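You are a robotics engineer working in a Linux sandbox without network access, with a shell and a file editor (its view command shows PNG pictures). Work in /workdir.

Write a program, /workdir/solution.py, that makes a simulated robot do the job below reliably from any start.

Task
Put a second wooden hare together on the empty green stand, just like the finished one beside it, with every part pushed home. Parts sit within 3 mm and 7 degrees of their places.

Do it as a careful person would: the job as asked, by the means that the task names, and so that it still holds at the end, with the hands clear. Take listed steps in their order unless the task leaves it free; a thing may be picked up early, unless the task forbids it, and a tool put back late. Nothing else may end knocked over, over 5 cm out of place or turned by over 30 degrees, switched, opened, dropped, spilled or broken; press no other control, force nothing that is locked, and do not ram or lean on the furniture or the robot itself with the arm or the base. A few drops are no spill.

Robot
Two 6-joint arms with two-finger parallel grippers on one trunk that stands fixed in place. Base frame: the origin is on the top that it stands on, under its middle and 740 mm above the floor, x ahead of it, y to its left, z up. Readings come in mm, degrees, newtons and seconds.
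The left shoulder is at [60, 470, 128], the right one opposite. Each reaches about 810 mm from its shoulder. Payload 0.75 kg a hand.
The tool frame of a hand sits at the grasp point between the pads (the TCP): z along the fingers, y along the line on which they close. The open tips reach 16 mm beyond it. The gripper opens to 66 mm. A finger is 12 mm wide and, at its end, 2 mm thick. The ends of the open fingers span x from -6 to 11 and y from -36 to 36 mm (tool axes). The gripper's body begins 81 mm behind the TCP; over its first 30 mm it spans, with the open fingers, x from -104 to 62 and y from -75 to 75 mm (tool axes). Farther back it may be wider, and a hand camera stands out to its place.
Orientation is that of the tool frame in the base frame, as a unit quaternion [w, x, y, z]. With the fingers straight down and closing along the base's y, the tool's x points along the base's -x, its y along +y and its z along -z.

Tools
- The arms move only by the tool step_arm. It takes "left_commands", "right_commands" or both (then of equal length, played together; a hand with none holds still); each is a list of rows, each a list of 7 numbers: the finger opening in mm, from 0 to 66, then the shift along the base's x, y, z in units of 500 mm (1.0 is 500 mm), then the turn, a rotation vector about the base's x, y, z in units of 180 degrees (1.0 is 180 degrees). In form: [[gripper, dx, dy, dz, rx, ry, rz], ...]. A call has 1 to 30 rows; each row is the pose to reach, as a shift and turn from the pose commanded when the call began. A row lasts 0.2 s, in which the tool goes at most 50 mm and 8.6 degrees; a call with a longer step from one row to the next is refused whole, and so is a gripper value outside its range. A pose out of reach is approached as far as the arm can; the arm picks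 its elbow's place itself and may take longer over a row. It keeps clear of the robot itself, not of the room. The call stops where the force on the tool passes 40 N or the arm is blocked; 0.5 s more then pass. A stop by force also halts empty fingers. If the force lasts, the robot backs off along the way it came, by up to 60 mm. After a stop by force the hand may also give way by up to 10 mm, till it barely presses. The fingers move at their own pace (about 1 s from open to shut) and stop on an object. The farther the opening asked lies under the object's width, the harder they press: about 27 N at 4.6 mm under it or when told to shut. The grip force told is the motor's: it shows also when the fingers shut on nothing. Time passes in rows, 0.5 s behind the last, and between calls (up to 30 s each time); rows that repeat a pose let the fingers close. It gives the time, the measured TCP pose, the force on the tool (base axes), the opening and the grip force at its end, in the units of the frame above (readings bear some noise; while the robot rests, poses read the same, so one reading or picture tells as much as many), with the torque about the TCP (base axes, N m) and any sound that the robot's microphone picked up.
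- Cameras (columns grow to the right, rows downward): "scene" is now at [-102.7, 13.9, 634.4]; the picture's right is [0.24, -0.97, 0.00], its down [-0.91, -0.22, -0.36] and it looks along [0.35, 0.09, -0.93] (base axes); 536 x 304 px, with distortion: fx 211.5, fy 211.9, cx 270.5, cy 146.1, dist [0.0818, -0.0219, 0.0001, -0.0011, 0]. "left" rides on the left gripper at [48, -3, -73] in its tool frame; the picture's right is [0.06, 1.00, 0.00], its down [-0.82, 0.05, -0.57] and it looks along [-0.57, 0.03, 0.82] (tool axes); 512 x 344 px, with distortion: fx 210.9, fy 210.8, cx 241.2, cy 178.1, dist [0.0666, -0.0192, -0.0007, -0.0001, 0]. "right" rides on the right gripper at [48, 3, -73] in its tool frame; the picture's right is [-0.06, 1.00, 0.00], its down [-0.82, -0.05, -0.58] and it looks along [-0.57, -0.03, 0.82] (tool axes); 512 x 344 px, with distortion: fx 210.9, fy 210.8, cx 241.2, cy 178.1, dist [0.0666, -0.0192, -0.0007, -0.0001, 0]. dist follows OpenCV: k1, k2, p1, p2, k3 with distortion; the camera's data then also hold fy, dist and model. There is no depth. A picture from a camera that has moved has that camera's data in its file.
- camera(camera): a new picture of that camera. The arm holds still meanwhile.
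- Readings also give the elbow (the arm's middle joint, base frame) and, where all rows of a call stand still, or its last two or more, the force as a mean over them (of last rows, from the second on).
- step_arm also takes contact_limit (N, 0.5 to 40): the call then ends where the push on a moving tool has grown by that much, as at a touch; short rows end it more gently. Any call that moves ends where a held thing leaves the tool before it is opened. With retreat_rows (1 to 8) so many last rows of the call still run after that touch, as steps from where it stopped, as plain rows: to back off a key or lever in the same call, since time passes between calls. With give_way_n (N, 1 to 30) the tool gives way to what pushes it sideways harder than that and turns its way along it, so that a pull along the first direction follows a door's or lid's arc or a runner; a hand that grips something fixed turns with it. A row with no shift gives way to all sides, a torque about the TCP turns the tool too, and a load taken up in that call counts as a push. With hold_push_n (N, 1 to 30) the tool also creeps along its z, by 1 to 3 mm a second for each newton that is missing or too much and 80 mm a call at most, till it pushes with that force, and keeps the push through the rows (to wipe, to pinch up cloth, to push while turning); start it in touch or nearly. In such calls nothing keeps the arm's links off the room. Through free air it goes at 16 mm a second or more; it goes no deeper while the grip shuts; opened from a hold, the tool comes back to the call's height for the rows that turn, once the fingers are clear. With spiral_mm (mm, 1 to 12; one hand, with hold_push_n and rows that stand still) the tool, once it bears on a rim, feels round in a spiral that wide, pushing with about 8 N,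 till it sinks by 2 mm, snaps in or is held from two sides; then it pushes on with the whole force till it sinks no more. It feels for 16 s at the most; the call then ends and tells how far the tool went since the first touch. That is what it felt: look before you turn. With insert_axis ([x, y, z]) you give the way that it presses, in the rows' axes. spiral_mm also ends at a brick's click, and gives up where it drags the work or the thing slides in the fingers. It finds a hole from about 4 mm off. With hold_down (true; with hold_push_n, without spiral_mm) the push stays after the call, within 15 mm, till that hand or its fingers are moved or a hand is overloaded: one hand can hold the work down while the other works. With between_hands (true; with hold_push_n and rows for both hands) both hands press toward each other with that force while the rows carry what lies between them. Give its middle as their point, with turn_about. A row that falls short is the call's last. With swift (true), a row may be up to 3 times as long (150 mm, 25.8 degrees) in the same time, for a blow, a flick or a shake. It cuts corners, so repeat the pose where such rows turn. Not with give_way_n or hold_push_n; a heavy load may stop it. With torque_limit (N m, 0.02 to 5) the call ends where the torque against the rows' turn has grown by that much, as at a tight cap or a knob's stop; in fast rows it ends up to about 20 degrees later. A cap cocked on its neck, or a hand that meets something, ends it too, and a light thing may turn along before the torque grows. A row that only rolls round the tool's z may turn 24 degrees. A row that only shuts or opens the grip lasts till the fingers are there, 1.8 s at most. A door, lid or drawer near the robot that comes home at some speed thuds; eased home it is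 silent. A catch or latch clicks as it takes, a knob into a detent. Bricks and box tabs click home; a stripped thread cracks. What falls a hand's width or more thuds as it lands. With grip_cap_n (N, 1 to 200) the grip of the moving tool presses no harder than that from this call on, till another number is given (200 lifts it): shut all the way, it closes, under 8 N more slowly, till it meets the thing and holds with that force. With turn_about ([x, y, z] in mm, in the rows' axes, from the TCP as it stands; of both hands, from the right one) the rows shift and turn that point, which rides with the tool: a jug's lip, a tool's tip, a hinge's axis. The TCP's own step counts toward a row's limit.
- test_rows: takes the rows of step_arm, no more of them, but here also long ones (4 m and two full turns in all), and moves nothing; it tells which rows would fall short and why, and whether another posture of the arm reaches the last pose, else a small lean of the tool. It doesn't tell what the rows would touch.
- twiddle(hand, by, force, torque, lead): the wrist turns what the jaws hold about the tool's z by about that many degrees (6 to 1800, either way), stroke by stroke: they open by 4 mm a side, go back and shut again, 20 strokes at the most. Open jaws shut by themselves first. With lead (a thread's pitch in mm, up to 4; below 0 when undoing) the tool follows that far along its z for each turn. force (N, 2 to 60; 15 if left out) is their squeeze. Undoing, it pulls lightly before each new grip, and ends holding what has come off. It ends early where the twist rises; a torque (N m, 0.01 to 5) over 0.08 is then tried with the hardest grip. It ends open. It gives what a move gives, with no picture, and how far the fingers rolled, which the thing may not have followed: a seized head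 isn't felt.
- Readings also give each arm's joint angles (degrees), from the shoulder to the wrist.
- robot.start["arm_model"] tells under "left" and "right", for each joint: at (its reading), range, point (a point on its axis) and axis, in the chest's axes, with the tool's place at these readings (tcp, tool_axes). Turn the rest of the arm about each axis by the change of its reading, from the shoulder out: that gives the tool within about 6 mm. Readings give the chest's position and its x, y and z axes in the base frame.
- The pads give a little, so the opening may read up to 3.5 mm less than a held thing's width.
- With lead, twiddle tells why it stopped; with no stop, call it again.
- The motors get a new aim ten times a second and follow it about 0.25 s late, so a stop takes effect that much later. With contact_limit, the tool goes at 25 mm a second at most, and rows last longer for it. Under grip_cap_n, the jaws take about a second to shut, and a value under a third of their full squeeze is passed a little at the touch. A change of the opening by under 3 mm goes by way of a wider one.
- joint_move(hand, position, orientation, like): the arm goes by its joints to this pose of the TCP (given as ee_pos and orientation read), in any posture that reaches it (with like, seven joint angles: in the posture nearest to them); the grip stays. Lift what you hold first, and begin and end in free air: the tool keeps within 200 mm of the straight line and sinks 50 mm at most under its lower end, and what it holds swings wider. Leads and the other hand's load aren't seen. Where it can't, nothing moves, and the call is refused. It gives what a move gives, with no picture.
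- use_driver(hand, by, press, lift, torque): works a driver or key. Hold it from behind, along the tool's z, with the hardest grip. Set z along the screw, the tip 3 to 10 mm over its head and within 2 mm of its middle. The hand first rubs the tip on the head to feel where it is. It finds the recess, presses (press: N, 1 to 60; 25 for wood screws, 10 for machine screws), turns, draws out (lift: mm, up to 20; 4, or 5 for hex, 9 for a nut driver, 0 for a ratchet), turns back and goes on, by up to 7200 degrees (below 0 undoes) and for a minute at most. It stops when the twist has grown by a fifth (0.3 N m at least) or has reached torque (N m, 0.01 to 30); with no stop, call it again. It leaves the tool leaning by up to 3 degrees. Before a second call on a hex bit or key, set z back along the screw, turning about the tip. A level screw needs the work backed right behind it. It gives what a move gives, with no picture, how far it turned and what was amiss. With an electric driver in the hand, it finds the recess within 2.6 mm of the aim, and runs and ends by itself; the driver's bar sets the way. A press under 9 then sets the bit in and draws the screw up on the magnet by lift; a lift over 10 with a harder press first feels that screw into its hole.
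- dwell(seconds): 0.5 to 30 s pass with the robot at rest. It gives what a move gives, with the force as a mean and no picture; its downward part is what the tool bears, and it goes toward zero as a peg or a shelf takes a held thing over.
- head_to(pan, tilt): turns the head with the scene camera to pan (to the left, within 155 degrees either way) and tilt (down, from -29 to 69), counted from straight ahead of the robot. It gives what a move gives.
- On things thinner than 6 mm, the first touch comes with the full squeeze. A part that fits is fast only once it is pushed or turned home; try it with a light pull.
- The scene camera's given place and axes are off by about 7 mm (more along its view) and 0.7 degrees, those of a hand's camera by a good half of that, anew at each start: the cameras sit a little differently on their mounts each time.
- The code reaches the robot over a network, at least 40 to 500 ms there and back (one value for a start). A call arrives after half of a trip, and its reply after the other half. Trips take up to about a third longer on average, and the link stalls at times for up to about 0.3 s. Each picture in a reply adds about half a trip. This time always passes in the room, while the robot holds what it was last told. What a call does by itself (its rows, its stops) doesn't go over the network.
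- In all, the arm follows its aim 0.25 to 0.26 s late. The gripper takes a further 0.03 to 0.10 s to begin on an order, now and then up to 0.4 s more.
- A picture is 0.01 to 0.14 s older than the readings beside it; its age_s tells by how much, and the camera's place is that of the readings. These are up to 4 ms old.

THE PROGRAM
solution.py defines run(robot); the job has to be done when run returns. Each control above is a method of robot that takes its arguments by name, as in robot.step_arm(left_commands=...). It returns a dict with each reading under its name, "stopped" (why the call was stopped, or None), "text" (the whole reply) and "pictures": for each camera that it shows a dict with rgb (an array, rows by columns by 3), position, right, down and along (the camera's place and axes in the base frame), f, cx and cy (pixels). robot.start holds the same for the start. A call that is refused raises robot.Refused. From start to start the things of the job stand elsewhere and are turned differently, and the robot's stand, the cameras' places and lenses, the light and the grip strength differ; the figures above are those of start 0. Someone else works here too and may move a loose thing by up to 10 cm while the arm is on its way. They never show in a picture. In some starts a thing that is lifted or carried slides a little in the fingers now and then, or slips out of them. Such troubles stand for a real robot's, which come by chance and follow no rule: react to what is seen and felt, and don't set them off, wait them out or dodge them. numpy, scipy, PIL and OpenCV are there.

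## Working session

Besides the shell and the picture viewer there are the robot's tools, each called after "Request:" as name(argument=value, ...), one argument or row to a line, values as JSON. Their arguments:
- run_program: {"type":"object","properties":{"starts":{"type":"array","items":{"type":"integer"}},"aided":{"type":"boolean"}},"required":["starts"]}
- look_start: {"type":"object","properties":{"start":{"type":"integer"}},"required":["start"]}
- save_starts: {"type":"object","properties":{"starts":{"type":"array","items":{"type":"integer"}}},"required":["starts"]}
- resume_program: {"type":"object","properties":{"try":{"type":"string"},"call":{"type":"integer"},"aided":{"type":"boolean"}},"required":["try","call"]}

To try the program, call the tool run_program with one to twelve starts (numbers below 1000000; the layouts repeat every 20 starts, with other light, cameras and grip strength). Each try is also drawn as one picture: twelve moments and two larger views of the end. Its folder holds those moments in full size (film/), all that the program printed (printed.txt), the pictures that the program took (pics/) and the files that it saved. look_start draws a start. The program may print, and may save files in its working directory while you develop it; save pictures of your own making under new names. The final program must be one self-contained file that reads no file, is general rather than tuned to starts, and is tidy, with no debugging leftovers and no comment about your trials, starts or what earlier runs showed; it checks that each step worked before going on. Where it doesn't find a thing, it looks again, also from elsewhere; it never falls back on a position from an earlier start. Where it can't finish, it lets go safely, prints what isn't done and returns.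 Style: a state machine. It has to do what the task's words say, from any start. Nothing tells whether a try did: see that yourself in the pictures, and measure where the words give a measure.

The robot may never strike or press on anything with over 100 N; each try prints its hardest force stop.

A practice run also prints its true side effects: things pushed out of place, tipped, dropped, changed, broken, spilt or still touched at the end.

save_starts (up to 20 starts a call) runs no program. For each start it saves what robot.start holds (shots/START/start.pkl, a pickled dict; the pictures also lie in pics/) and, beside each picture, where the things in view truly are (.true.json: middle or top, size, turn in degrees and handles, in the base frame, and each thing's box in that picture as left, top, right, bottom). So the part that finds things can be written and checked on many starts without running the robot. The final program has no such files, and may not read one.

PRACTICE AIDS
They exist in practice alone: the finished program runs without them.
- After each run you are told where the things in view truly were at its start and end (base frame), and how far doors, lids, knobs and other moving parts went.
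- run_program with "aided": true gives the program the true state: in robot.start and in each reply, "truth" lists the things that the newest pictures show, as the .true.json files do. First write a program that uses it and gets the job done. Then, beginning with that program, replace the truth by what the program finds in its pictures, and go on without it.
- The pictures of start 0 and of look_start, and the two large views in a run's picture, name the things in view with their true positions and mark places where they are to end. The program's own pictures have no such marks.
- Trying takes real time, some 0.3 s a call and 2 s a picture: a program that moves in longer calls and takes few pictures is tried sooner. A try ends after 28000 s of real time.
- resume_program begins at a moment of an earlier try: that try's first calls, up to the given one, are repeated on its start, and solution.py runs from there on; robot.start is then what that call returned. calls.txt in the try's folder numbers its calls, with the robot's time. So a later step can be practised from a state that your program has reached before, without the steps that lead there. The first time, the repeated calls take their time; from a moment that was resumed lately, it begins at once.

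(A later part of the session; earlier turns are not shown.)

```bash
cd /workdir; cat src/g_planner.py src/h_finder.py
```

```text
# ---------------------------------------------------------------- choosing grasps

APPROACH = 45.0
HOVER = 18.0
DETOUR = 8.0


def cheapest(options, bound, cost, limit=np.inf):
    """The least cost under limit and its option, given a quick lower bound of the cost."""
    best = np.inf, None
    for least, option in sorted(((bound(*option), option) for option in options), key=itemgetter(0)):
        if least >= min(limit, best[0]):
            break
        price = cost(*option)
        if price < min(limit, best[0]):
            best = price, option
    return best


class Planner:
    """Works out how to take up one part and where to bring it: to a seat, or to a spot for a new grip."""

    def __init__(self, room, part, spots, setbacks):
        self.room, self.part, self.kind, self.setbacks = room, part, part.kind, setbacks
        self.obstacles = room.obstacles(part)
        self.holds = list(product(room.arms, self.kind.grasps))
        self.targets = [(number, spin) for number in room.free_seats(self.kind) for spin in spins(self.kind.turns)]
        self.stopovers = [(room.laid(self.kind.shape, shift(*spot) @ spin @ resting(self.kind.shape, up)), cost)
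                          for up, cost in self.kind.rests if np.isfinite(cost) for spot in spots for spin in spins(12)]
        for name in ("taking", "seat_bound", "seating", "onward_bound", "onward"):
            setattr(self, name, lru_cache(None)(getattr(self, name)))

    def awkwardness(self, arm, hand, *more):
        """The cost of having the hand at these poses, which lie close together; inf where it cannot be."""
        if hand[2, 2] > -0.4:
            return np.inf
        postures = [arm.joints_for(pose) for pose in (hand, *more)]
        slack = min(arm.slack(joints) for joints in postures)
        if slack < 3 or np.ptp(postures, axis=0).max() > 90:
            return np.inf
        misses = [difference(hand, tried) / [30, 30, 30, 20, 20, 20] for which, tried in self.setbacks if which is arm]
        return max(0, 1 - slack / 20) * 2 + sum(8 * np.exp(-miss @ miss) for miss in misses)

    def tightness(self, arm, hand, opening, obstacles):
        """The cost of coming to a pose along the fingers, between these things."""
        as_read = hand @ inverse(arm.tool(arm.joints_for(hand)) @ TOOL_TO_HAND)
        floor, gap = clearance(hand_shapes(hand, opening), obstacles[:2], 2), 8.0
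        for back in (0, 15, APPROACH):
            shapes = arm.shapes(arm.joints_for(hand @ shift(z=-back)), opening)[:4]
            gap = min(gap, clearance(shapes[:1], obstacles[2:], 8), clearance(shapes[1:], obstacles, 14) - 6,
                      clearance(shapes, [(TRUNK, as_read)], 8))
        return np.inf if min(gap, floor) < -2 else (1 - gap / 8) ** 2 * 4 + max(0, 1 - floor) * 4

    def handling(self, arm, grasp, pose):
        """The cost and the finger opening for taking the part from a pose, or for leaving it there."""
        hand = pose @ grasp.hand
        cost = self.awkwardness(arm, hand, hand @ shift(z=-APPROACH), shift(z=30) @ hand)
        best = np.inf, 0
        for spare, extra in ((18, 0), (11, 0.6), (7, 1.5)) if np.isfinite(cost) else ():
            if best[0] > extra:
                opening = min(grasp.width + spare, MAX_OPENING)
                best = min(best, (self.tightness(arm, hand, opening, self.obstacles) + extra, opening))
        return cost + best[0], best[1]

    def taking(self, arm, grasp):
        return self.handling(arm, grasp, self.part.pose)

    def seated(self, number, spin):
        return self.room.stand @ self.kind.seats[number] @ spin

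    def fitting(self, arm, grasp, pose):
        """The cost of bringing the part into this seated pose."""
        hand = pose @ grasp.hand
        hover = pose @ shift(*-(self.kind.travel + HOVER) * self.kind.way) @ grasp.hand
        cost = self.awkwardness(arm, hand, hover, hand @ shift(z=-APPROACH))
        if np.isinf(cost):
            return cost
        hare = [(self.room.hare, self.room.stand)]
        shut, opened = hand_shapes(hand, grasp.width), hand_shapes(hand, grasp.width + 5)
        gap = min(clearance([shut[0], opened[0]], hare, 2), clearance(opened[1:], hare, 8) - 5)
        others = [thing for thing in self.obstacles if thing[0] is not self.room.hare]
        return cost + self.tightness(arm, hand, grasp.width + 5, others) + (np.inf if gap < -1 else max(0, 1 - gap) * 3)

    def seat_bound(self, arm, grasp):
        return min(self.awkwardness(arm, self.seated(*target) @ grasp.hand) for target in self.targets)

    def seating(self, arm, grasp):
        """The cost of the best seat for this grasp, and that seat's number and spin."""
        return cheapest(self.targets, lambda *target: self.awkwardness(arm, self.seated(*target) @ grasp.hand),
                        lambda *target: self.fitting(arm, grasp, self.seated(*target)))

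    def direct_bound(self, arm, grasp, pose):
        seat = self.seat_bound(arm, grasp)
        return seat if np.isinf(seat) else seat + grasp.cost + self.awkwardness(arm, pose @ grasp.hand)

    def direct(self, pose):
        """The cost of the best way from a pose straight to a seat, and its arm and grasp."""
        def cost(arm, grasp):
            seat = self.seating(arm, grasp)[0]
            return seat if np.isinf(seat) else seat + grasp.cost + self.handling(arm, grasp, pose)[0]

        return cheapest(self.holds, lambda arm, grasp: self.direct_bound(arm, grasp, pose), cost)

    def unfinished(self, stop):
        """The cost of a stopover that will take yet another one."""
        return 40 + angle_between(self.stopovers[stop][0][:3, 2], Z) / 10

    def onward_bound(self, stop):
        return min(self.unfinished(stop), *(self.direct_bound(*hold, self.stopovers[stop][0]) for hold in self.holds))

    def onward(self, stop):
        return min(self.unfinished(stop), self.direct(self.stopovers[stop][0])[0])

    def detour(self, holds, limit):
        """The cost of the best way over a stopover for holds (arm, grasp, cost so far), and the hold and the stop."""
        def bound(arm, grasp, spent, stop):
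            pose, risk = self.stopovers[stop]
            cost = spent + DETOUR + risk + self.awkwardness(arm, pose @ grasp.hand)
            return cost + self.onward_bound(stop) if cost < limit else np.inf

        def cost(arm, grasp, spent, stop):
            pose, risk = self.stopovers[stop]
            cost = spent + DETOUR + risk + self.handling(arm, grasp, pose)[0]
            return cost + self.onward(stop) if cost < limit else np.inf

        return cheapest([(*hold, stop) for hold in holds for stop in range(len(self.stopovers))], bound, cost, limit)

    def first_grip(self):
        """The arm, the grasp and the opening with which to take up the part, or None."""
        cost, hold = self.direct(self.part.pose)
        if cost > DETOUR + 2:
            holds = [(arm, grasp, grasp.cost / 2 + self.taking(arm, grasp)[0]) for arm, grasp in self.holds]
            holds = sorted((hold for hold in holds if np.isfinite(hold[2])), key=itemgetter(2))
            hold = self.detour(holds[:40], cost)[1] or hold
        return hold and (*hold[:2], self.taking(*hold[:2])[1])

    def destination(self, arm, may_fit):
        """For the part as it sits in this hand: a seat's number and spin, or else a pose to set it down in."""
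        grasp = Grasp(inverse(self.part.in_hand), self.part.width, 0)
        cost, target = self.seating(arm, grasp) if may_fit else (np.inf, None)
        choice = self.detour([(arm, grasp, 0)], cost)[1] if cost > DETOUR + 4 else None
        return (None, self.stopovers[choice[-1]][0]) if choice else (target, None)
# ---------------------------------------------------------------- finding things

ON_TABLE = (20, 20, 1, 0.3, 0.3, 20)
NEARBY = (3, 3, 1.5, 0.4, 0.4, 2)
SEEN = 0.22
FIELD = np.stack(np.meshgrid(np.arange(-100, 560, 4.0), np.arange(-480, 481, 4.0), [0.0], indexing="ij"), -1)[:, :, 0]
# Views of the stand for the right arm, mirrored for the left: shift of the aim, azimuth, elevation, distance.
SURVEY = (((0, 0), 60, 65, 270), ((0, 0), 10, 60, 230), ((20, -130), 0, 75, 290), ((0, -120), 90, 65, 280),
          ((0, 0), 90, 88, 240), ((0, 0), 130, 50, 250), ((40, -40), 185, 65, 260), ((30, -130), 180, 80, 280))


class Finder:
    """Takes the pictures and keeps the room's knowledge up to date."""

    def __init__(self, robot, room):
        self.robot, self.room = robot, room
        self.head_error, self.head_tint = np.eye(4), BOARD_TINT

    def overview(self, pan=0):
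        """A picture from the head, with both arms out of the way."""
        for arm in self.room.arms:
            self.room.park(arm)
        self.robot.head_to(pan=pan, tilt=68)
        picture = Picture(self.robot.camera(camera="scene")["pictures"]["scene"], self.head_tint)
        picture.pose = self.head_error @ picture.pose
        picture.riders = [shape for arm in self.room.arms for shape in arm.shapes()] + self.room.fixtures()
        return picture

    def look_at(self, point, earlier=(), others=(), distance=190, elevation=45):
        """A list with a close picture of a point, from a side that adds to the earlier ones; empty if there is no way."""
        for arm, hand in islice(self.room.lookouts(point, earlier, others, distance, elevation), 5):
            try:
                arm.grip = MAX_OPENING
                self.room.travel(arm, hand, 20)
                return [arm.look()]
            except Blocked:
                continue
        return []

    def look_round(self, point, count, others=(), distance=190, elevation=45):
        pictures = []
        for _ in range(count):
            pictures += self.look_at(point, pictures, others, distance, elevation)
        return pictures

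    # ---- the stand, the finished hare and the board

    def find_stands(self, picture):
        """Finds the empty stand and the finished hare roughly. Returns whether it did."""
        count, labels, stats, centres = cv2.connectedComponentsWithStats(np.uint8(picture.paints[GREEN] > 0.5))
        places = [picture.on_level(centres[k], STAND_TOP) for k in range(1, count) if stats[k, cv2.CC_STAT_AREA] > 60]
        places = [place for place in places if norm(place) < 800]
        found = []
        for shape, reach in ((STAND, 20), (FINISHED_HARE, 60)):
            poses = [shift(*place[:2]) @ spin for place in places for spin in spins(24)]
            ranked = sorted((slide([picture], shape, pose, grid(reach, 4), band=6) for pose in poses),
                            key=itemgetter(0), reverse=True)
            if not ranked or ranked[0][0] < 0:
                return False
            found.append(best_fit([picture], shape, [pose for _, pose in ranked[:4]],
                                  stiffness((9, 9, 6, 0.7, 0.7, 9)), reaches=(3, 2, 1.5)).pose)
            places = [place for place in places if norm((place - found[0][:3, 3])[:2]) > 70]
        self.room.stand, self.room.model = map(levelled, found)
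        self.room.board = self.room.stand @ shift(5)
        return True

    def calibrate(self):
        """Looks at the stand from many sides with each hand. Returns the pictures, or None if it saw too little."""
        room, sightings, pictures = self.room, [], []
        first_guess = room.stand
        for arm in room.arms:
            arm.find_fingers([arm.look()])
            own = []
            for (dx, dy), azimuth, elevation, distance in SURVEY:
                target = room.stand[:3, 3] + [dx, dy * arm.sign, 10]
                try:
                    room.travel(arm, arm.viewpoint(target, azimuth * arm.sign, elevation, distance), 35)
                except Blocked:
                    continue
                picture, others = arm.look(), [(FINISHED_HARE, room.model)]
                own.append(picture)
                pose = slide([picture], STAND, room.stand, grid(60, 4), others, 7)[1]
                found = fit([picture], STAND, pose, stiffness((15, 15, 15, 4, 4, 4)), others, (10, 7, 5, 3, 2, 1.5, 1.5))
                if found.score > 0.35 and found.count > 80:
                    weight = np.linalg.cholesky(loosened(found.information / 2, [0.3] * 3 + [0.15] * 3)).T
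                    sightings.append((arm, picture.joints, inverse(picture.pose) @ found.pose, weight))
                    room.stand = calibrate(room.arms, sightings, first_guess)
            if sum(sighting[0] is arm for sighting in sightings) < 4:
                return None
            arm.find_fingers(own)
            room.stand = calibrate(room.arms, sightings, first_guess)
            arm.tint = board_tint([arm.place(picture) for picture in own], room.stand @ shift(5))
            pictures += own
        for picture in pictures:
            picture.arm.place(picture).balance(picture.arm.tint)
        correction = room.stand @ inverse(first_guess)
        room.model = correction @ room.model
        room.board = self.measure(pictures, BOARD, correction @ room.board)
        pictures.insert(0, self.calibrate_head())
        room.model = self.measure(pictures, FINISHED_HARE, room.model)
        return pictures

    def calibrate_head(self):
        """Corrects the head camera's pose and tint by the stand and the board. Returns its picture."""
        picture, things = self.overview(), joined([(BOARD, self.room.board), (STAND, self.room.stand)])
        pose = slide([picture], things, np.eye(4), grid(40, 3), band=6)[1]
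        error = inverse(fit([picture], things, pose, stiffness((9, 9, 9, 0.8, 0.8, 1)), reaches=(4, 3, 2, 1.5, 1.5)).pose)
        picture.pose, self.head_error = error @ picture.pose, error @ self.head_error
        self.head_tint = board_tint([picture], self.room.board)
        picture.balance(self.head_tint)
        return picture

    def measure(self, pictures, shape, pose, reach=24):
        """The pose of one of the big things that stand level on the table."""
        others = [thing for thing in self.room.things() if thing[0] is not shape]
        pose = slide(pictures, shape, pose, grid(reach, 3), others, 4)[1]
        return levelled(fit(pictures, shape, pose, stiffness(ON_TABLE), others, (8, 5, 3, 2, 1.5)).pose)

    # ---- loose parts

    def take_stock(self):
        """Forgets the parts that are no longer where they were, and follows the stand. Returns the overview."""
        room, picture = self.room, self.overview()
        room.loose = [part for part in room.loose
                      if vote([picture], [part.kind.paint], part.middle + grid(7, 2)[None], []).max() > 0.2]
        pose = slide([picture], room.hare, room.stand, grid(120, 4), band=6)[1]
        if norm(difference(pose, room.stand)[:3]) > 12:
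            turned_poses = (slide([picture], room.hare, pose @ spin, grid(12, 3), band=6) for spin in spins(36))
            room.stand = max(turned_poses, key=itemgetter(0))[1]
            room.stand = self.measure([picture] + self.look_round(room.stand[:3, 3], 2, distance=260), room.hare, room.stand)
        return picture

    def spots(self, pictures):
        """Places that show the paint of a missing part, the likeliest first: (strength, paint, point)."""
        room = self.room
        paints = sorted({kind.paint for kind in room.missing()})
        ground, known = FIELD + room.support(FIELD)[..., None] * Z, room.things() + [(BOARD, room.board)]
        spots = []
        for paint, votes in zip(paints, np.max([vote(pictures, paints, ground + h * Z, known) for h in (6, 20)], 0)):
            blobs = gaussian_filter(votes, 1.3) - gaussian_filter(votes, 12)
            peaks = (blobs == maximum_filter(blobs, 9)) & (blobs > 0.12)
            spots += [(strength, paint, point + 12 * Z) for strength, point in zip(blobs[peaks], ground[peaks])]
        return sorted(spots, key=itemgetter(0), reverse=True)

    def search(self, pictures, patience):
        """Inspects the likeliest spots till all parts are known, or till too many spots have held none."""
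        room, tried = self.room, []
        slots = [carry(room.board @ slot, EAR.shape.middle) for slot in RACK_SLOTS]
        while room.missing() and patience:
            spots = [spot for spot in self.spots(pictures) if all(norm(spot[2] - point) > 25 for point in tried)]
            room.unknown = [point for strength, _, point in spots if strength > 0.3]
            if EAR in room.missing() and slots:
                point = slots.pop()
                if all(norm(part.middle - point) > 10 for part in room.loose):
                    self.inspect(point, [EAR])
            elif spots:
                _, paint, point = spots[0]
                tried.append(point)
                patience -= not self.inspect(point, [kind for kind in room.missing() if kind.paint == paint])
            else:
                break
        room.unknown = []

    def sweep(self):
        """Hand pictures that together cover the table round the board."""
        points = [carry(self.room.board, [x, y, 0]) for y, x in product((-300, -100, 100, 300), (-120, 120))]
        return [picture for point in points for picture in self.look_at(point, distance=280, elevation=70)]

    def inspect(self, point, kinds):
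        """Looks at a spot from two sides and notes the part that lies there. Returns whether there is one."""
        room = self.room
        others = room.things() + room.fixtures()
        pictures = self.look_round(point, 2, others)
        for picture in pictures:
            picture.paints = picture.paints * (1 - cover(picture, room.things()))
        if not pictures:
            return False
        found, kind = max(((self.identify(pictures, kind, point), kind) for kind in kinds), key=lambda pair: evidence(pair[0]))
        if found.score < SEEN or found.count < 40:
            return False
        room.loose.append(self.squared(Part(kind, found.pose, loosened(found.information, (2.5, 2.5, 2, 0.7, 0.7, 0.7)))))
        return True

    def identify(self, pictures, kind, point):
        """The best fit of a kind of part near a point, among all the ways in which it can lie."""
        room, shape = self.room, kind.shape
        beyond = np.abs(carry(inverse(room.board), point)[:2]) - BOARD.high[:2]
        outward = room.board[:3, beyond.argmax()] * np.sign(carry(inverse(room.board), point)[beyond.argmax()])
        attitudes = [spin @ resting(shape, up) for up, _ in kind.rests for spin in spins(18)]
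        if abs(beyond.max()) < 50:
            attitudes += [turn(np.cross(Z, outward), lean) @ pose for lean in (10, 22) for pose in attitudes[:18]]
        poses = [shift(*point[:2]) @ attitude for attitude in attitudes]
        for reach, step, keep in ((32, 4, 30), (4.5, 1.5, 8)):
            ranked = sorted((slide(pictures, shape, room.laid(shape, pose), grid(reach, step), band=1 + step / 2) for pose in poses),
                            key=itemgetter(0), reverse=True)
            poses = [pose for _, pose in ranked[:keep]]
        if kind is EAR:
            poses += [slide(pictures, shape, room.board @ slot, grid(6, 1.5))[1] for slot in RACK_SLOTS
                      if norm(carry(room.board @ slot, shape.middle) - point) < 30]
        others, prior = room.things() + [(BOARD, room.board)], stiffness((6, 6, 2, 8, 8, 12))
        found = best_fit(pictures, shape, poses, prior, others, (5, 3, 2, 1.5))
        return fit(pictures, shape, found.pose, prior, others, (2.5, 1.5, 1.5))

    def squared(self, part):
        """An ear that stands in the rack is turned just as the rack is."""
        for slot in RACK_SLOTS if part.kind is EAR else ():
            error = difference(self.room.board @ slot, part.pose, EAR.shape.middle)
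            if norm(error[:3]) < 8 and norm(error[3:]) < 25:
                part.pose = nudge(part.pose, error * [0, 0, 0, 1, 1, 1], EAR.shape.middle)
                part.certainty = part.certainty + stiffness((99, 99, 99, 0.5, 0.5, 0.5))
        return part

    def see_loose(self, arm, part):
        """Refines a loose part's pose from where the hand is. Returns whether the part is there."""
        picture, shape = arm.look(), part.kind.shape
        others = self.room.things(part) + [(BOARD, self.room.board)]
        found = best_fit([picture], shape, [part.pose, slide([picture], shape, part.pose, grid(7, 1), others)[1]],
                         part.certainty, others)
        part.pose, part.certainty = found.pose, loosened(found.information, (0.7, 0.7, 0.7, 0.3, 0.3, 0.3))
        self.squared(part)
        return found.score > SEEN

    def free_spots(self, picture, part):
        """Flat places with room round them, where a part can be set down."""
        room, spots = self.room, []
        things = room.things(part) + room.fixtures()
        holders = carry(room.board, [piece.middle for piece in BOARD.pieces[1:]])
        for x, y in product((-135, -45, 45, 135), range(-220, 221, 40)):
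            spot = carry(room.board, [x, y, 0])
            firm = abs(x) < BOARD.high[0] or vote([picture], [OAK], spot + grid(40, 8)[None], []).min() > 0.1
            gap = min(clearance([(UNKNOWN_PART, shift(*spot))], things, 60), norm(holders - spot).min() - 50)
            if firm and gap > 10:
                spots.append((abs(spot[1]) / 4 - gap, spot))
        return [spot for _, spot in sorted(spots, key=itemgetter(0))[:6]]

    # ---- the held part and the hare

    def see_held(self, picture, part, guesses=()):
        """Measures how a part sits in the fingers, also after it has slid. Returns whether it was seen."""
        hand, shape = picture.arm.hand, part.kind.shape
        others, prior = self.room.things(part) + [(BOARD, self.room.board)], stiffness((1.2, 0.5, 1.2, 1.5, 3, 1.5), hand)
        found = best_fit([picture], shape, [hand @ guess for guess in guesses or [part.gripped]], prior, others)
        slid = norm(difference(found.pose, hand @ part.gripped, shape.middle) / [2, 2, 2, 4, 4, 4]) > 1
        if found.score < 0.35 or slid:
            offsets = grid(14, 1.5)[:, [0, 2, 1]] @ hand[:3, :3].T
            poses = (nudge(found.pose, np.r_[0, 0, 0, angle * hand[:3, 1]], shape.middle) for angle in range(-48, 49, 6))
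            ranked = sorted((slide([picture], shape, pose, offsets, others, 1.2) for pose in poses), key=itemgetter(0), reverse=True)
            moved = best_fit([picture], shape, [found.pose] + [pose for _, pose in ranked[:3]], prior, others)
            if evidence(moved) > evidence(found) + 0.03 * found.count:
                found, slid = moved, True
        if found.score > SEEN:
            part.in_hand = inverse(hand) @ found.pose
            part.gripped = part.in_hand if slid or guesses else part.gripped
        part.pose = hand @ part.in_hand
        return found.score > SEEN

    def see_hare(self, picture, others):
        """Measures where the unfinished hare stands. Returns whether it was seen."""
        room = self.room
        others = others + [thing for thing in room.things() if thing[0] is not room.hare]
        poses = [room.stand, slide([picture], room.hare, room.stand, grid(9, 1.5), others)[1]]
        found = best_fit([picture], room.hare, poses, stiffness(NEARBY), others)
        if found.score > SEEN:
            room.stand = found.pose
        return found.score > SEEN

    def see_seat(self, arm, part, number):
        """Measures the held part and its seat in one picture. Returns the seat's pose."""
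        room, picture, host = self.room, arm.look(), HOSTS.get(part.kind)
        held = self.see_held(picture, part)
        others = [(part.kind.shape, part.pose)]
        if not (held and self.see_hare(picture, others)):
            raise Blocked(f"lost sight of the {part.kind.name}'s seat" if held else f"lost sight of the {part.kind.name}")
        stand = room.stand
        if host:
            others.append((assembly([entry for entry in room.fitted if entry[0] is not host]), stand))
            found = fit([picture], host.shape, stand @ host.seats[0], stiffness((0.6, 0.6, 0.6, 0.5, 0.5, 3)), others, (3, 2, 1.5))
            stand = found.pose @ inverse(host.seats[0])
        return stand @ part.kind.seats[number]

    def judge(self, pictures, kind, number):
        """Measures one part of the hare against the rest. Returns its fit, and its pose against its seat."""
        room, seat = self.room, kind.seats[number]
        rest = assembly([entry for entry in room.fitted if entry != (kind, number)])
        others = [thing for thing in room.things() if thing[0] is not room.hare]
        prior = stiffness(np.r_[0.8 + 3 * np.abs(kind.way), 3, 3, 4], room.stand @ seat)
        results = []
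        for out in range(0, int(kind.travel) + 5, 4):
            guesses = [(rest, room.stand, stiffness(NEARBY)), (kind.shape, room.stand @ seat @ shift(*-out * kind.way), prior)]
            stand, found = fit_together(pictures, guesses, others)
            results.append((found, inverse(stand.pose @ seat) @ found.pose))
            if found.score > 0.35:
                break
        return max(results, key=lambda result: evidence(result[0]))
```

```bash
cd /workdir; cat src/i_job.py; cat dev/hooks.py dev/x3.py dev/build.py dev/lg.sh dev/ov.py
```

```text
# ---------------------------------------------------------------- the job

TRIES = 8
HOME = 1.5
# Where to aim a part on each attempt to enter its seat: along the line of sight, and across it.
PROBES = (0, 0), (0, 0), (1.3, 0), (-1.3, 0), (0, 1.3), (0, -1.3), (2.4, 0), (-2.4, 0)


class Job:
    """The state machine. Each state is a method that returns the next state, or None at the end."""

    def __init__(self, robot):
        self.room = Room([Arm(robot, "left"), Arm(robot, "right")])
        self.finder = Finder(robot, self.room)
        self.tries, self.setbacks, self.standing_out = Counter(), [], {}
        self.arm = self.part = self.grasp = self.planner = self.target = self.seat = None

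    def run(self):
        state = self.survey
        while state:
            try:
                state = state()
            except Blocked as trouble:
                print("Setback:", trouble)
                state = self.recover

    def may_try(self, what, limit):
        self.tries[what] += 1
        return self.tries[what] <= limit

    # ---- finding out and choosing

    def survey(self):
        """Finds the stand, calibrates the arms on it and finds the parts."""
        if not self.may_try("survey", 3):
            return self.finish
        if not any(self.finder.find_stands(self.finder.overview(pan)) for pan in (0, 25, -25)):
            return self.survey
        pictures = self.finder.calibrate()
        if pictures is None:
            return self.survey
        self.tries["calibrated"] += 1
        self.finder.search(pictures, 2)
        return self.choose

    def choose(self):
        """Decides which part is next and how to take it up."""
        room, finder = self.room, self.finder
        due = [kind for kind in KINDS if room.free_seats(kind) and self.tries[kind] < TRIES * len(kind.seats)
               and not (kind in NEEDS and room.free_seats(NEEDS[kind]))]
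        if not due:
            return self.review
        kind = due[0]
        self.tries[kind] += 1
        overview = finder.take_stock()
        finder.search([overview], 2)
        if not any(part.kind is kind for part in room.loose):
            finder.search([finder.overview()] + finder.sweep(), 5)
        for part in sorted((part for part in room.loose if part.kind is kind), key=lambda part: part.pose[2, 2]):
            self.planner = Planner(room, part, finder.free_spots(overview, part), self.setbacks)
            grip = self.planner.first_grip()
            if grip:
                self.part, (self.arm, self.grasp, self.arm.grip) = part, grip
                return self.pick
        self.tries[kind] += 2
        return self.choose

    # ---- handling a part

    def pick(self):
        """Takes the part up, and measures how it sits in the fingers."""
        arm, part, grasp, finder = self.arm, self.part, self.grasp, self.finder
        self.setbacks.append((arm, part.pose @ grasp.hand))
        self.room.travel(arm, part.pose @ grasp.hand @ shift(z=-APPROACH))
        for back in (16, 0):
            if not finder.see_loose(arm, part):
                self.room.loose.remove(part)
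                self.withdraw(APPROACH - 16 if back == 0 else 0)
                return self.choose
            hand = part.pose @ grasp.hand
            if back:
                arm.glide(hand @ shift(z=-back))
        if arm.creep(hand, hand[:3, 2], stride=4, push=5, spread=0.5) > 2.5:
            raise Blocked(f"the fingers did not get round the {part.kind.name}")
        arm.relax()
        before, opening = arm.hand, arm.opening
        arm.set_grip(0)
        if not max(3, grasp.width - 5) < arm.opening < grasp.width + 4:
            arm.set_grip(opening)
            self.room.loose.remove(part)
            raise Blocked(f"the grip missed the {part.kind.name}")
        guesses = [inverse(hand) @ part.pose for hand in (arm.hand, before)]
        guesses = [shift(y=-(guess @ grasp.hand)[1, 3]) @ guess for guess in guesses]
        arm.load, part.width, part.in_hand, part.gripped = part, arm.opening, guesses[0], guesses[0]
        if arm.creep(shift(z=part.kind.travel + 2) @ arm.hand, Z, stride=4, push=9) > 4:
            raise Blocked(f"the {part.kind.name} did not come up")
        if part.kind.turns > 1:
            guesses = [guesses[1] @ turn(Z, angle) for angle in range(0, 360 // part.kind.turns, 15)]
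        finder.see_held(arm.look(), part, guesses)
        self.setbacks.pop()
        return self.carry

    def carry(self, may_fit=True):
        """Decides where the held part goes."""
        self.target, self.seat = self.planner.destination(self.arm, may_fit)
        if self.target:
            return self.line_up
        return self.let_go if self.seat is None else self.set_down

    def set_down(self):
        """Puts the part on a free spot, to be taken up anew."""
        arm, part = self.arm, self.part
        self.room.travel(arm, shift(z=25) @ self.seat @ inverse(part.in_hand))
        self.finder.see_held(arm.look(), part)
        arm.glide(shift(z=9) @ self.seat @ inverse(part.in_hand))
        arm.creep(shift(z=-12) @ self.seat @ inverse(part.in_hand), -Z, push=3, spread=0.8)
        return self.let_go

    def let_go(self):
        """Leaves the part where it is, as a loose one."""
        part = self.part
        self.release()
        part.certainty = stiffness((3, 3, 2, 5, 5, 5))
        if not self.finder.see_loose(self.arm, part):
            self.room.loose.remove(part)
        return self.choose

    def release(self):
        """Opens the fingers as far as there is room, and draws them back."""
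        arm, part = self.arm, self.part
        arm.relax()
        part.pose, part.in_hand, arm.load = arm.hand @ part.in_hand, None, None
        things = self.room.things(part)
        openings = [min(arm.opening + spare, MAX_OPENING) for spare in (16, 11, 7)]
        arm.set_grip(next((wide for wide in openings if clearance(hand_shapes(arm.hand, wide), things, 1) >= 1), openings[-1]))
        self.withdraw(APPROACH)

    def withdraw(self, distance):
        """Draws the hand back along its fingers, or as far as the arm can."""
        arm = self.arm
        for back in np.arange(distance, 0, -8):
            if arm.slack(arm.joints_for(arm.hand @ shift(z=-back))) > 0:
                return arm.glide(arm.hand @ shift(z=-back), 12)

    # ---- putting a part in

    def sight(self):
        """Looks at the held part and its seat. Returns how far it is out of the seat, and how far to the side."""
        kind, (number, spin) = self.part.kind, self.target
        self.seat = self.finder.see_seat(self.arm, self.part, number) @ spin
        miss = carry(inverse(self.seat) @ self.part.pose, kind.joint) - kind.joint
        return -miss @ kind.way, miss - (miss @ kind.way) * kind.way

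    def aim(self, out, aside=0):
        """The pose of the hand that holds the part so far out of its seat."""
        return self.seat @ shift(*aside - out * self.part.kind.way) @ inverse(self.part.in_hand)

    def advance(self, out, aside=0, **options):
        kind = self.part.kind
        self.arm.creep(self.aim(out, aside), self.seat[:3, :3] @ kind.way, carry(self.part.in_hand, kind.joint), **options)

    def line_up(self):
        """Brings the part before its seat and feels it in by a few millimetres."""
        arm, kind = self.arm, self.part.kind
        self.seat = self.planner.seated(*self.target)
        self.setbacks.append((arm, self.aim(0)))
        self.room.travel(arm, self.aim(kind.travel + HOVER))
        self.sight()
        view = self.seat[:3, :3].T @ (carry(self.seat, kind.joint) - arm.camera_at(arm.joints)[:3, 3])
        across = unit(np.cross(view, kind.way))
        for probe in PROBES:
            aside = np.dot(probe, [np.cross(kind.way, across), across])
            arm.glide(self.aim(kind.travel + 9, aside), 10)
            self.sight()
            self.advance(kind.travel + 4, aside)
            self.sight()
            self.advance(kind.travel + 1.5, aside)
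            for _ in range(3):
                if norm(self.sight()[1] - aside) < 0.6:
                    break
                arm.correct(self.aim(kind.travel + 1.5, aside), carry(self.part.in_hand, kind.joint),
                            np.r_[0.25 + np.abs(self.seat[:3, :3] @ kind.way), 1, 1, 1])
            self.advance(kind.travel - 4, aside, push=3)
            if self.sight()[0] < kind.travel - 2.3:
                return self.push_home
            arm.relax()
            arm.glide(self.aim(kind.travel + 14), 10)
        raise Blocked(f"the {kind.name} would not enter its seat")

    def push_home(self):
        """Slides the part to the end of its seat and lets go of it."""
        sideways = not self.part.kind.way[2]
        for push in (4, 8, 12):
            self.advance(-1 if sideways else -3, stride=3, push=push, spread=0.8)
            if self.sight()[0] < 0.8:
                break
        self.release()
        self.setbacks.pop()
        self.room.loose.remove(self.part)
        self.room.set_fitted(self.room.fitted + [(self.part.kind, self.target[0])])
        return self.check

    # ---- checking

    def check(self):
        """Looks at the part that was last put in."""
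        room, (kind, number) = self.room, self.room.fitted[-1]
        rest = [(assembly(room.fitted[:-1]), room.stand)] + room.things()[1:] + room.fixtures()
        pictures = self.finder.look_round(carry(room.stand @ kind.seats[number], kind.shape.middle), 2, rest, 170, 30)
        self.assess(pictures, kind, number)
        return self.press if self.standing_out else self.choose

    def assess(self, pictures, kind, number):
        """Notes what is to be done about a part of the hare: nothing, pressing it in, or putting it in anew."""
        room = self.room
        found, pose = self.finder.judge(pictures, kind, number)
        out = -pose[:3, 3] @ kind.way
        self.standing_out.pop((kind, number), None)
        if found.count < 25 or found.score > SEEN and out < HOME:
            return
        if found.score > SEEN and kind is ARM:
            self.standing_out[kind, number] = out
        elif kind not in [NEEDS.get(other) for other, _ in room.fitted]:
            room.set_fitted([entry for entry in room.fitted if entry != (kind, number)])
            if found.score > SEEN:
                room.loose.append(Part(kind, found.pose, stiffness((2, 2, 2, 2, 2, 2))))

    def press(self):
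        """Pushes an arm of the hare home with the shut fingertips."""
        room, (kind, number) = self.room, next(iter(self.standing_out))
        if not self.may_try(("press", number), 4):
            return self.choose if room.missing() or room.loose else self.finish
        planner, seat = Planner(room, Part(kind, None, None), [], self.setbacks), room.stand @ kind.seats[number]
        choice = cheapest(product(room.arms, pokes()), lambda arm, poke: planner.awkwardness(arm, seat @ poke.hand),
                          lambda arm, poke: planner.fitting(arm, poke, seat))[1]
        if choice is None:
            return self.press
        arm, poke = self.arm, _ = choice

        def aim(out):
            return room.stand @ kind.seats[number] @ shift(*-out * kind.way) @ poke.hand

        arm.grip = 40
        room.travel(arm, aim(kind.travel + HOVER))
        self.finder.see_hare(arm.look(), [])
        arm.set_grip(0)
        arm.glide(aim(self.standing_out[kind, number] + 5))
        arm.creep(aim(-0.7 - 0.7 * self.tries["press", number]), seat[:3, :3] @ kind.way, spread=0.8)
        arm.relax()
        arm.glide(aim(kind.travel + HOVER))
        room.fitted.append(room.fitted.pop(room.fitted.index((kind, number))))
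        return self.check

    def review(self):
        """Looks at the whole hare from all round."""
        room = self.room
        if not self.may_try("review", 4):
            return self.finish
        pictures = self.finder.look_round(carry(room.stand, [-10, 0, 85]), 4, room.things()[1:] + room.fixtures(), 220, 30)
        before = len(room.fitted)
        for kind, number in room.fitted[::-1]:
            self.assess(pictures, kind, number)
        if self.standing_out:
            return self.press
        return self.choose if len(room.fitted) < before else self.finish

    # ---- trouble and the end

    def recover(self):
        """Gets clear after a move that failed, and sets down what is still held."""
        arm = self.arm
        if not self.may_try("recover", 30):
            return self.finish
        if not self.tries["calibrated"]:
            return self.survey
        if arm and arm.load and arm.opening < 0.6 * arm.load.width:
            self.room.loose.remove(arm.load)
            arm.load = None
        if arm and arm.load:
            if not self.may_try(("set down", self.tries[self.part.kind], self.part.kind), 3):
                return self.let_go
            arm.relax()
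            self.back_off()
            return self.carry(may_fit=False)
        if arm and arm.hand[2, 3] < 200:
            arm.relax()
            self.withdraw(APPROACH)
        return self.choose

    def back_off(self):
        """Takes a held part out of its seat, or up from where it is."""
        arm, kind = self.arm, self.part.kind
        pose = arm.hand @ self.part.in_hand
        near = clearance([(kind.shape, pose)], [(self.room.hare, self.room.stand)]) < 5
        way = -pose[:3, :3] @ kind.way if near else Z
        arm.creep(shift(*(kind.travel + 8) * way) @ arm.hand, way, stride=4, push=9)

    def finish(self):
        """Takes the hands away and tells what is not done."""
        room = self.room
        for arm in room.arms:
            try:
                if arm.load:
                    self.release()
                room.park(arm)
            except Blocked as trouble:
                print(f"The {arm.side} arm could not park:", trouble)
        undone = [f"{kind.name} not fitted" for kind in KINDS for _ in room.free_seats(kind)]
        undone += [f"{kind.name} stands {out:.1f} mm out" for (kind, _), out in self.standing_out.items()]
        print("Not done: " + ", ".join(undone) if undone else "The hare is complete.")


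def run(robot):
    Job(robot).run()
# ================= dev hooks
import pickle, time, traceback
np.set_printoptions(suppress=True,linewidth=220,precision=2)
LOG=open('log.txt','w'); SAVED=[]; NCALL=[0]; FITS=[]; EXTRA={}; T0=time.process_time()
def log(*a): print(f'[{NCALL[0]}]',*a,file=LOG,flush=True)
def pstr(T): return f'{np.round(T[:3,3],1)} h{heading(T):.1f} t{angle_between(T[:3,2],Z):.1f}'
class Spy:
    def __init__(s,robot): s._r=robot; s.start=robot.start; s.Refused=robot.Refused; s.truth=None; s.camera_name='start'; s.time=0
    def __getattr__(s,name):
        def f(**k):
            if NCALL[0]>CAP[0]: raise SystemError('call cap')
            r=getattr(s._r,name)(**k); NCALL[0]+=1
            if name=='step_arm': MOVES.append((NCALL[0],k,{a:b for a,b in r.items() if a not in('text','pictures','truth')}))
            s.time=r.get('time',s.time)
            if r.get('stopped'): log('   STOPPED',r['stopped'])
            if any(w in r.get('text','') for w in ('sound','click','thud','heard')): log('   SOUND',r['text'][-120:].replace('\n','|'))
            if name=='camera': s.truth=r.get('truth'); s.camera_name=k['camera']
            return r
        return f
_init=Picture.__init__
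def init(self,data,*a,**k):
    _init(self,data,*a,**k); self.index=len(SAVED); self.side=SPY[0].camera_name
    SAVED.append(dict(rgb=cv2.imencode('.png',data['rgb'])[1],focus=self.focus,centre=self.centre,lens=self.lens,joints=None,opening=None,side=self.side,call=NCALL[0],pose=self.pose,truth=SPY[0].truth,hand=None))
Picture.__init__=init
_place=Arm.place
def place(self,p):
    _place(self,p); SAVED[p.index].update(joints=p.joints,opening=p.opening,pose=p.pose,hand=p.riders[0][1]); return p
Arm.place=place
SPY=[]; MOVES=[]; CAP=[900]
NAMES={'hare feet':FEET,'hare body':BODY,'hare arm':ARM,'bow collar':COLLAR,'hare head':HEAD,'hare ear':EAR,'peg egg':EGG}
def dump(room):
    pickle.dump(dict(pics=SAVED,moves=MOVES,start={a:b for a,b in SPY[0].start.items() if a!='pictures'},fits=FITS,cal={a.side:(a.offsets,a.mount,a.camera_to_hand) for a in room.arms},board=room.board,stand=room.stand,model=room.model,**EXTRA),open('dump.pkl','wb'))
    log('cpu',time.process_time()-T0)
_overview=Finder.overview
def overview(self,*a,**k):
    p=_overview(self,*a,**k); SAVED[p.index].update(pose=p.pose); return p
Finder.overview=overview
def note(tag,name,pose,pics,score=0,count=0):
    FITS.append(dict(tag=tag,name=name,pose=pose,score=score,count=count,pics=[p.index for p in pics],call=NCALL[0]))
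def shape_name(shape):
    for k in KINDS:
        if shape is k.shape: return k.name
    if shape is STAND: return 'stand'
    if shape is BOARD: return 'board'
    if shape is FINISHED_HARE: return 'model'
    return getattr(shape,'label',None)
_assembly=assembly
def assembly(fitted):
    s=_assembly(fitted); s.label=tuple((k.name,n) for k,n in fitted); return s
LAST={}
_fit_together=fit_together
def fit_together(pictures,guesses,*a,**k):
    R=_fit_together(pictures,guesses,*a,**k)
    for r,g in zip(R,guesses): LAST[id(r.pose)]=(r,g[0],pictures)
    while len(LAST)>200: LAST.pop(next(iter(LAST)))
    return R
def wrap(cls,name,after=None,before=None):
    f=getattr(cls,name)
    def g(self,*a,**k):
        b=before(self,*a,**k) if before else None
        t=time.process_time(); r=f(self,*a,**k)
        if after: after(self,r,b,time.process_time()-t,*a,**k)
        return r
    g.__name__=name; setattr(cls,name,g)
def scored(tag,pose):
    e=LAST.get(id(pose))
    if not e: return '-'
    r,shape,pics=e; note(tag,shape_name(shape),r.pose,pics,r.score,r.count); return f'{r.score:.2f}/{r.count} pic{[p.index for p in pics]}'
_best_fit=best_fit; BEST=[]
def best_fit(*a,**k):
    r=_best_fit(*a,**k); BEST.append(r); del BEST[:-3]; return r
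def state_log(name):
    def before(job,*a,**k):
        log(f'== {name} t={job.room.arms[0].robot.time:.0f} cpu={time.process_time()-T0:.0f}',job.part.kind.name if job.part and name not in('choose','review','finish') else '')
    def after(job,r,b,dt,*a,**k):
        if name=='survey' and job.room.stand is not None: log('  stand',pstr(job.room.stand),'board',pstr(job.room.board),'model',pstr(job.room.model),[a.offsets for a in job.room.arms])
        if name=='choose' and r==job.pick: log('  ->',job.part.kind.name,pstr(job.part.pose),job.arm.side,'w',job.grasp.width,'open',job.arm.grip,'cost',round(job.grasp.cost,1),round(job.planner.taking(job.arm,job.grasp)[0],1),'z',(job.part.pose@job.grasp.hand)[:3,2])
        if name=='carry': log('  ->',job.target and (job.target[0],round(heading(job.target[1]))),job.seat is not None and pstr(job.seat))
    wrap(Job,name,after,before)
for n in 'survey choose pick carry set_down let_go line_up push_home check press review recover finish'.split(): state_log(n)
wrap(Finder,'identify',lambda s,r,b,dt,pics,kind,pt: log('   identify',kind.name,'at',np.round(pt),pstr(r.pose),scored('id',r.pose),f'{dt:.1f}s'))
wrap(Finder,'inspect',lambda s,r,b,dt,pt,kinds: log('  inspect',r))
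wrap(Finder,'take_stock',lambda s,r,b,dt: log('  stock pic',r.index,'lost',[(p.kind.name,np.round(p.middle)) for p in b if p not in s.room.loose],'missing',[k.name for k in s.room.missing()]),lambda s:list(s.room.loose))
wrap(Finder,'see_loose',lambda s,r,b,dt,arm,part: log('   loose',r,difference(part.pose,b,part.kind.shape.middle),scored('loose',BEST[-1].pose)),lambda s,arm,part:part.pose)
def held_after(s,r,b,dt,pic,part,guesses=()):
    note('held',part.kind.name,part.pose,[pic],BEST[-1].score,BEST[-1].count)
    log('   held',r,difference(part.in_hand,b,part.kind.shape.middle),f'{BEST[-1].score:.2f}/{BEST[-1].count} pic{pic.index} w{pic.opening:.1f} {dt:.1f}s')
wrap(Finder,'see_held',held_after,lambda s,pic,part,guesses=():part.in_hand)
wrap(Finder,'see_hare',lambda s,r,b,dt,pic,o: log('   hare',r,difference(s.room.stand,b),scored('hare',BEST[-1].pose)),lambda s,pic,o:s.room.stand)
wrap(Finder,'judge',lambda s,r,b,dt,pics,kind,n: log('   judge',kind.name,n,difference(r[1],np.eye(4)),scored('judge',r[0].pose),f'{dt:.1f}s'))
wrap(Job,'sight',lambda j,r,b,dt: log(f'  sight out {r[0]:.2f} aside {r[1]} turn {rotation_vector(inverse(j.seat)@j.part.pose)}'))
wrap(Arm,'creep',lambda a,r,b,dt,*x,**k: log(f'   creep left {r:.1f} strain {a.strain} calls {NCALL[0]-b} F {a.force}'),lambda a,*x,**k:NCALL[0])
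wrap(Arm,'set_grip',lambda a,r,b,dt,o: log(f'   grip {o:.1f} -> {a.opening:.1f}'))
def run(robot):
    spy=Spy(robot); SPY.append(spy); job=Job(spy)
    try: job.run()
    except Exception: log(traceback.format_exc()); print('EXC',traceback.format_exc()[-300:])
    finally:
        for d in SAVED: d['tint']=job.finder.head_tint if d['side']=='scene' else job.room.arms[d['side']=='right'].tint
        dump(job.room)
import glob,sys
src=''.join(open(f).read().rstrip()+'\n\n\n' for f in sorted(glob.glob('/workdir/src/[a-z]_*.py')))
open('/workdir/dev/lib.py','w').write(src.rstrip()+'\n')
if len(sys.argv)>1:
    extra=''.join(open('/workdir/dev/'+f).read()+'\n\n' for f in sys.argv[1:] if f!='final')
    open('/workdir/solution.py','w').write((src+extra).rstrip()+'\n')
#!/bin/bash
# condensed log
grep -E "==|->|STOPPED|SOUND|identify|judge|stock|False|Trace|Error|sight out|grip" /workdir/runs/$1/log.txt | awk '/sight out/{s=s" "$4; next} {if(s!=""){print "      outs:" s; s=""} print}' | cut -c1-${2:-150}
from lib import *
import pickle,sys,glob
np.set_printoptions(suppress=True,linewidth=200,precision=2)
BYNAME={k.name:k for k in KINDS}
def load(run):
    D=pickle.load(open(glob.glob(f'/workdir/runs/{run}/dump.pkl')[0],'rb'))
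    if 'tint' not in D['pics'][-1]:
      for side in ('left','right','scene'):
        mine=[d for d in D['pics'][2:22] if d['side']==side]
        t=board_tint([picture(d) for d in mine[-5:]],D['board']) if mine else BOARD_TINT
        for d in D['pics']:
            if d['side']==side: d['tint']=t
    return D
def picture(d):
    T=d['pose']
    p=Picture(dict(rgb=d['rgb'] if d['rgb'].ndim==3 else cv2.imdecode(d['rgb'],1),f=d['focus'][0],fy=d['focus'][1],cx=d['centre'][0],cy=d['centre'][1],dist=d['lens'],right=T[:3,0],down=T[:3,1],along=T[:3,2],position=T[:3,3]),d.get('tint',BOARD_TINT))
    if d.get('hand') is not None: p.riders=hand_shapes(d['hand'],d['opening'])[:2]
    p.joints,p.opening,p.side=d['joints'],d['opening'],d['side']
    p.arm=sys.intern(d['side']) if d['joints'] is not None else None
    return p
def shape_of(name):
    if name in BYNAME: return BYNAME[name].shape
    if name=='stand': return STAND
    if name=='board': return BOARD
    if name=='model': return FINISHED_HARE
    if isinstance(name,tuple): return assembly([(BYNAME[k],n) for k,n in name])
    order=[(k,s) for k in KINDS for s in k.seats]
    return joined([(STAND,np.eye(4))]+[(k.shape,s) for k,s in order[:int(name)]])
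def draw(p,items,size=380,text='',box=None,gain=1.,lines=True):
    O=[outline(p,s,T,items,1.5) for s,T in items]
    if box is None:
        uv=p.pixels(carry(items[0][1],items[0][0].points)); c=(uv.min(0)+uv.max(0))/2; h=min((uv.max(0)-uv.min(0)).max()/2+12,170); box=(c[0]-h,c[1]-h,c[0]+h,c[1]+h)
    sc=size/(box[2]-box[0]); A=np.array([[-sc,0,box[2]*sc],[0,-sc,box[3]*sc]])
    im=cv2.warpAffine(np.clip(p.image[:,:,::-1]*gain,0,255).astype(np.uint8),A,(size,int(round(sc*(box[3]-box[1])))),flags=cv2.INTER_CUBIC)
    if lines:
      for o,col in zip(O,[(255,255,0)]+[(0,255,255)]*30):
        for u in o.pixels@A[:,:2].T+A[:,2]: cv2.circle(im,(int(u[0]*8),int(u[1]*8)),5,col,-1,cv2.LINE_AA,3)
    cv2.putText(im,text,(3,14),0,.45,(0,255,0),1); return im
def sheet(ims,cols,name='/workdir/v/a.png'):
    H=max(i.shape[0] for i in ims); W=max(i.shape[1] for i in ims)
    ims=[cv2.copyMakeBorder(i,0,H-i.shape[0],0,W-i.shape[1],0) for i in ims]
    while len(ims)%cols: ims.append(ims[0]*0)
    cv2.imwrite(name,np.vstack([np.hstack(ims[i:i+cols]) for i in range(0,len(ims),cols)]))
if __name__=='__main__':
    ims=[]; full=False
    for a in sys.argv[2:]:
        if '_' in a: D=load(a); continue
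        full=a.endswith('f'); bare=a.endswith('b'); i=int(a.rstrip('fb')); p=picture(D['pics'][i])
        F={}
        for f in D['fits']:
            if f['pics'] and f['pics'][-1]==i and f['pose'] is not None: F[f['tag']+str(f['name'])]=f
        F=list(F.values())[::-1]
        items=[(shape_of(f['name']),f['pose']) for f in F]
        ims.append(draw(p,items,512 if full or not F else 380,f'{i} '+' '.join(f"{f['tag']} {f['score']:.2f}" for f in F),(0,0,512,344) if full or not F else None,lines=not bare))
    sheet(ims,int(sys.argv[1]))
```

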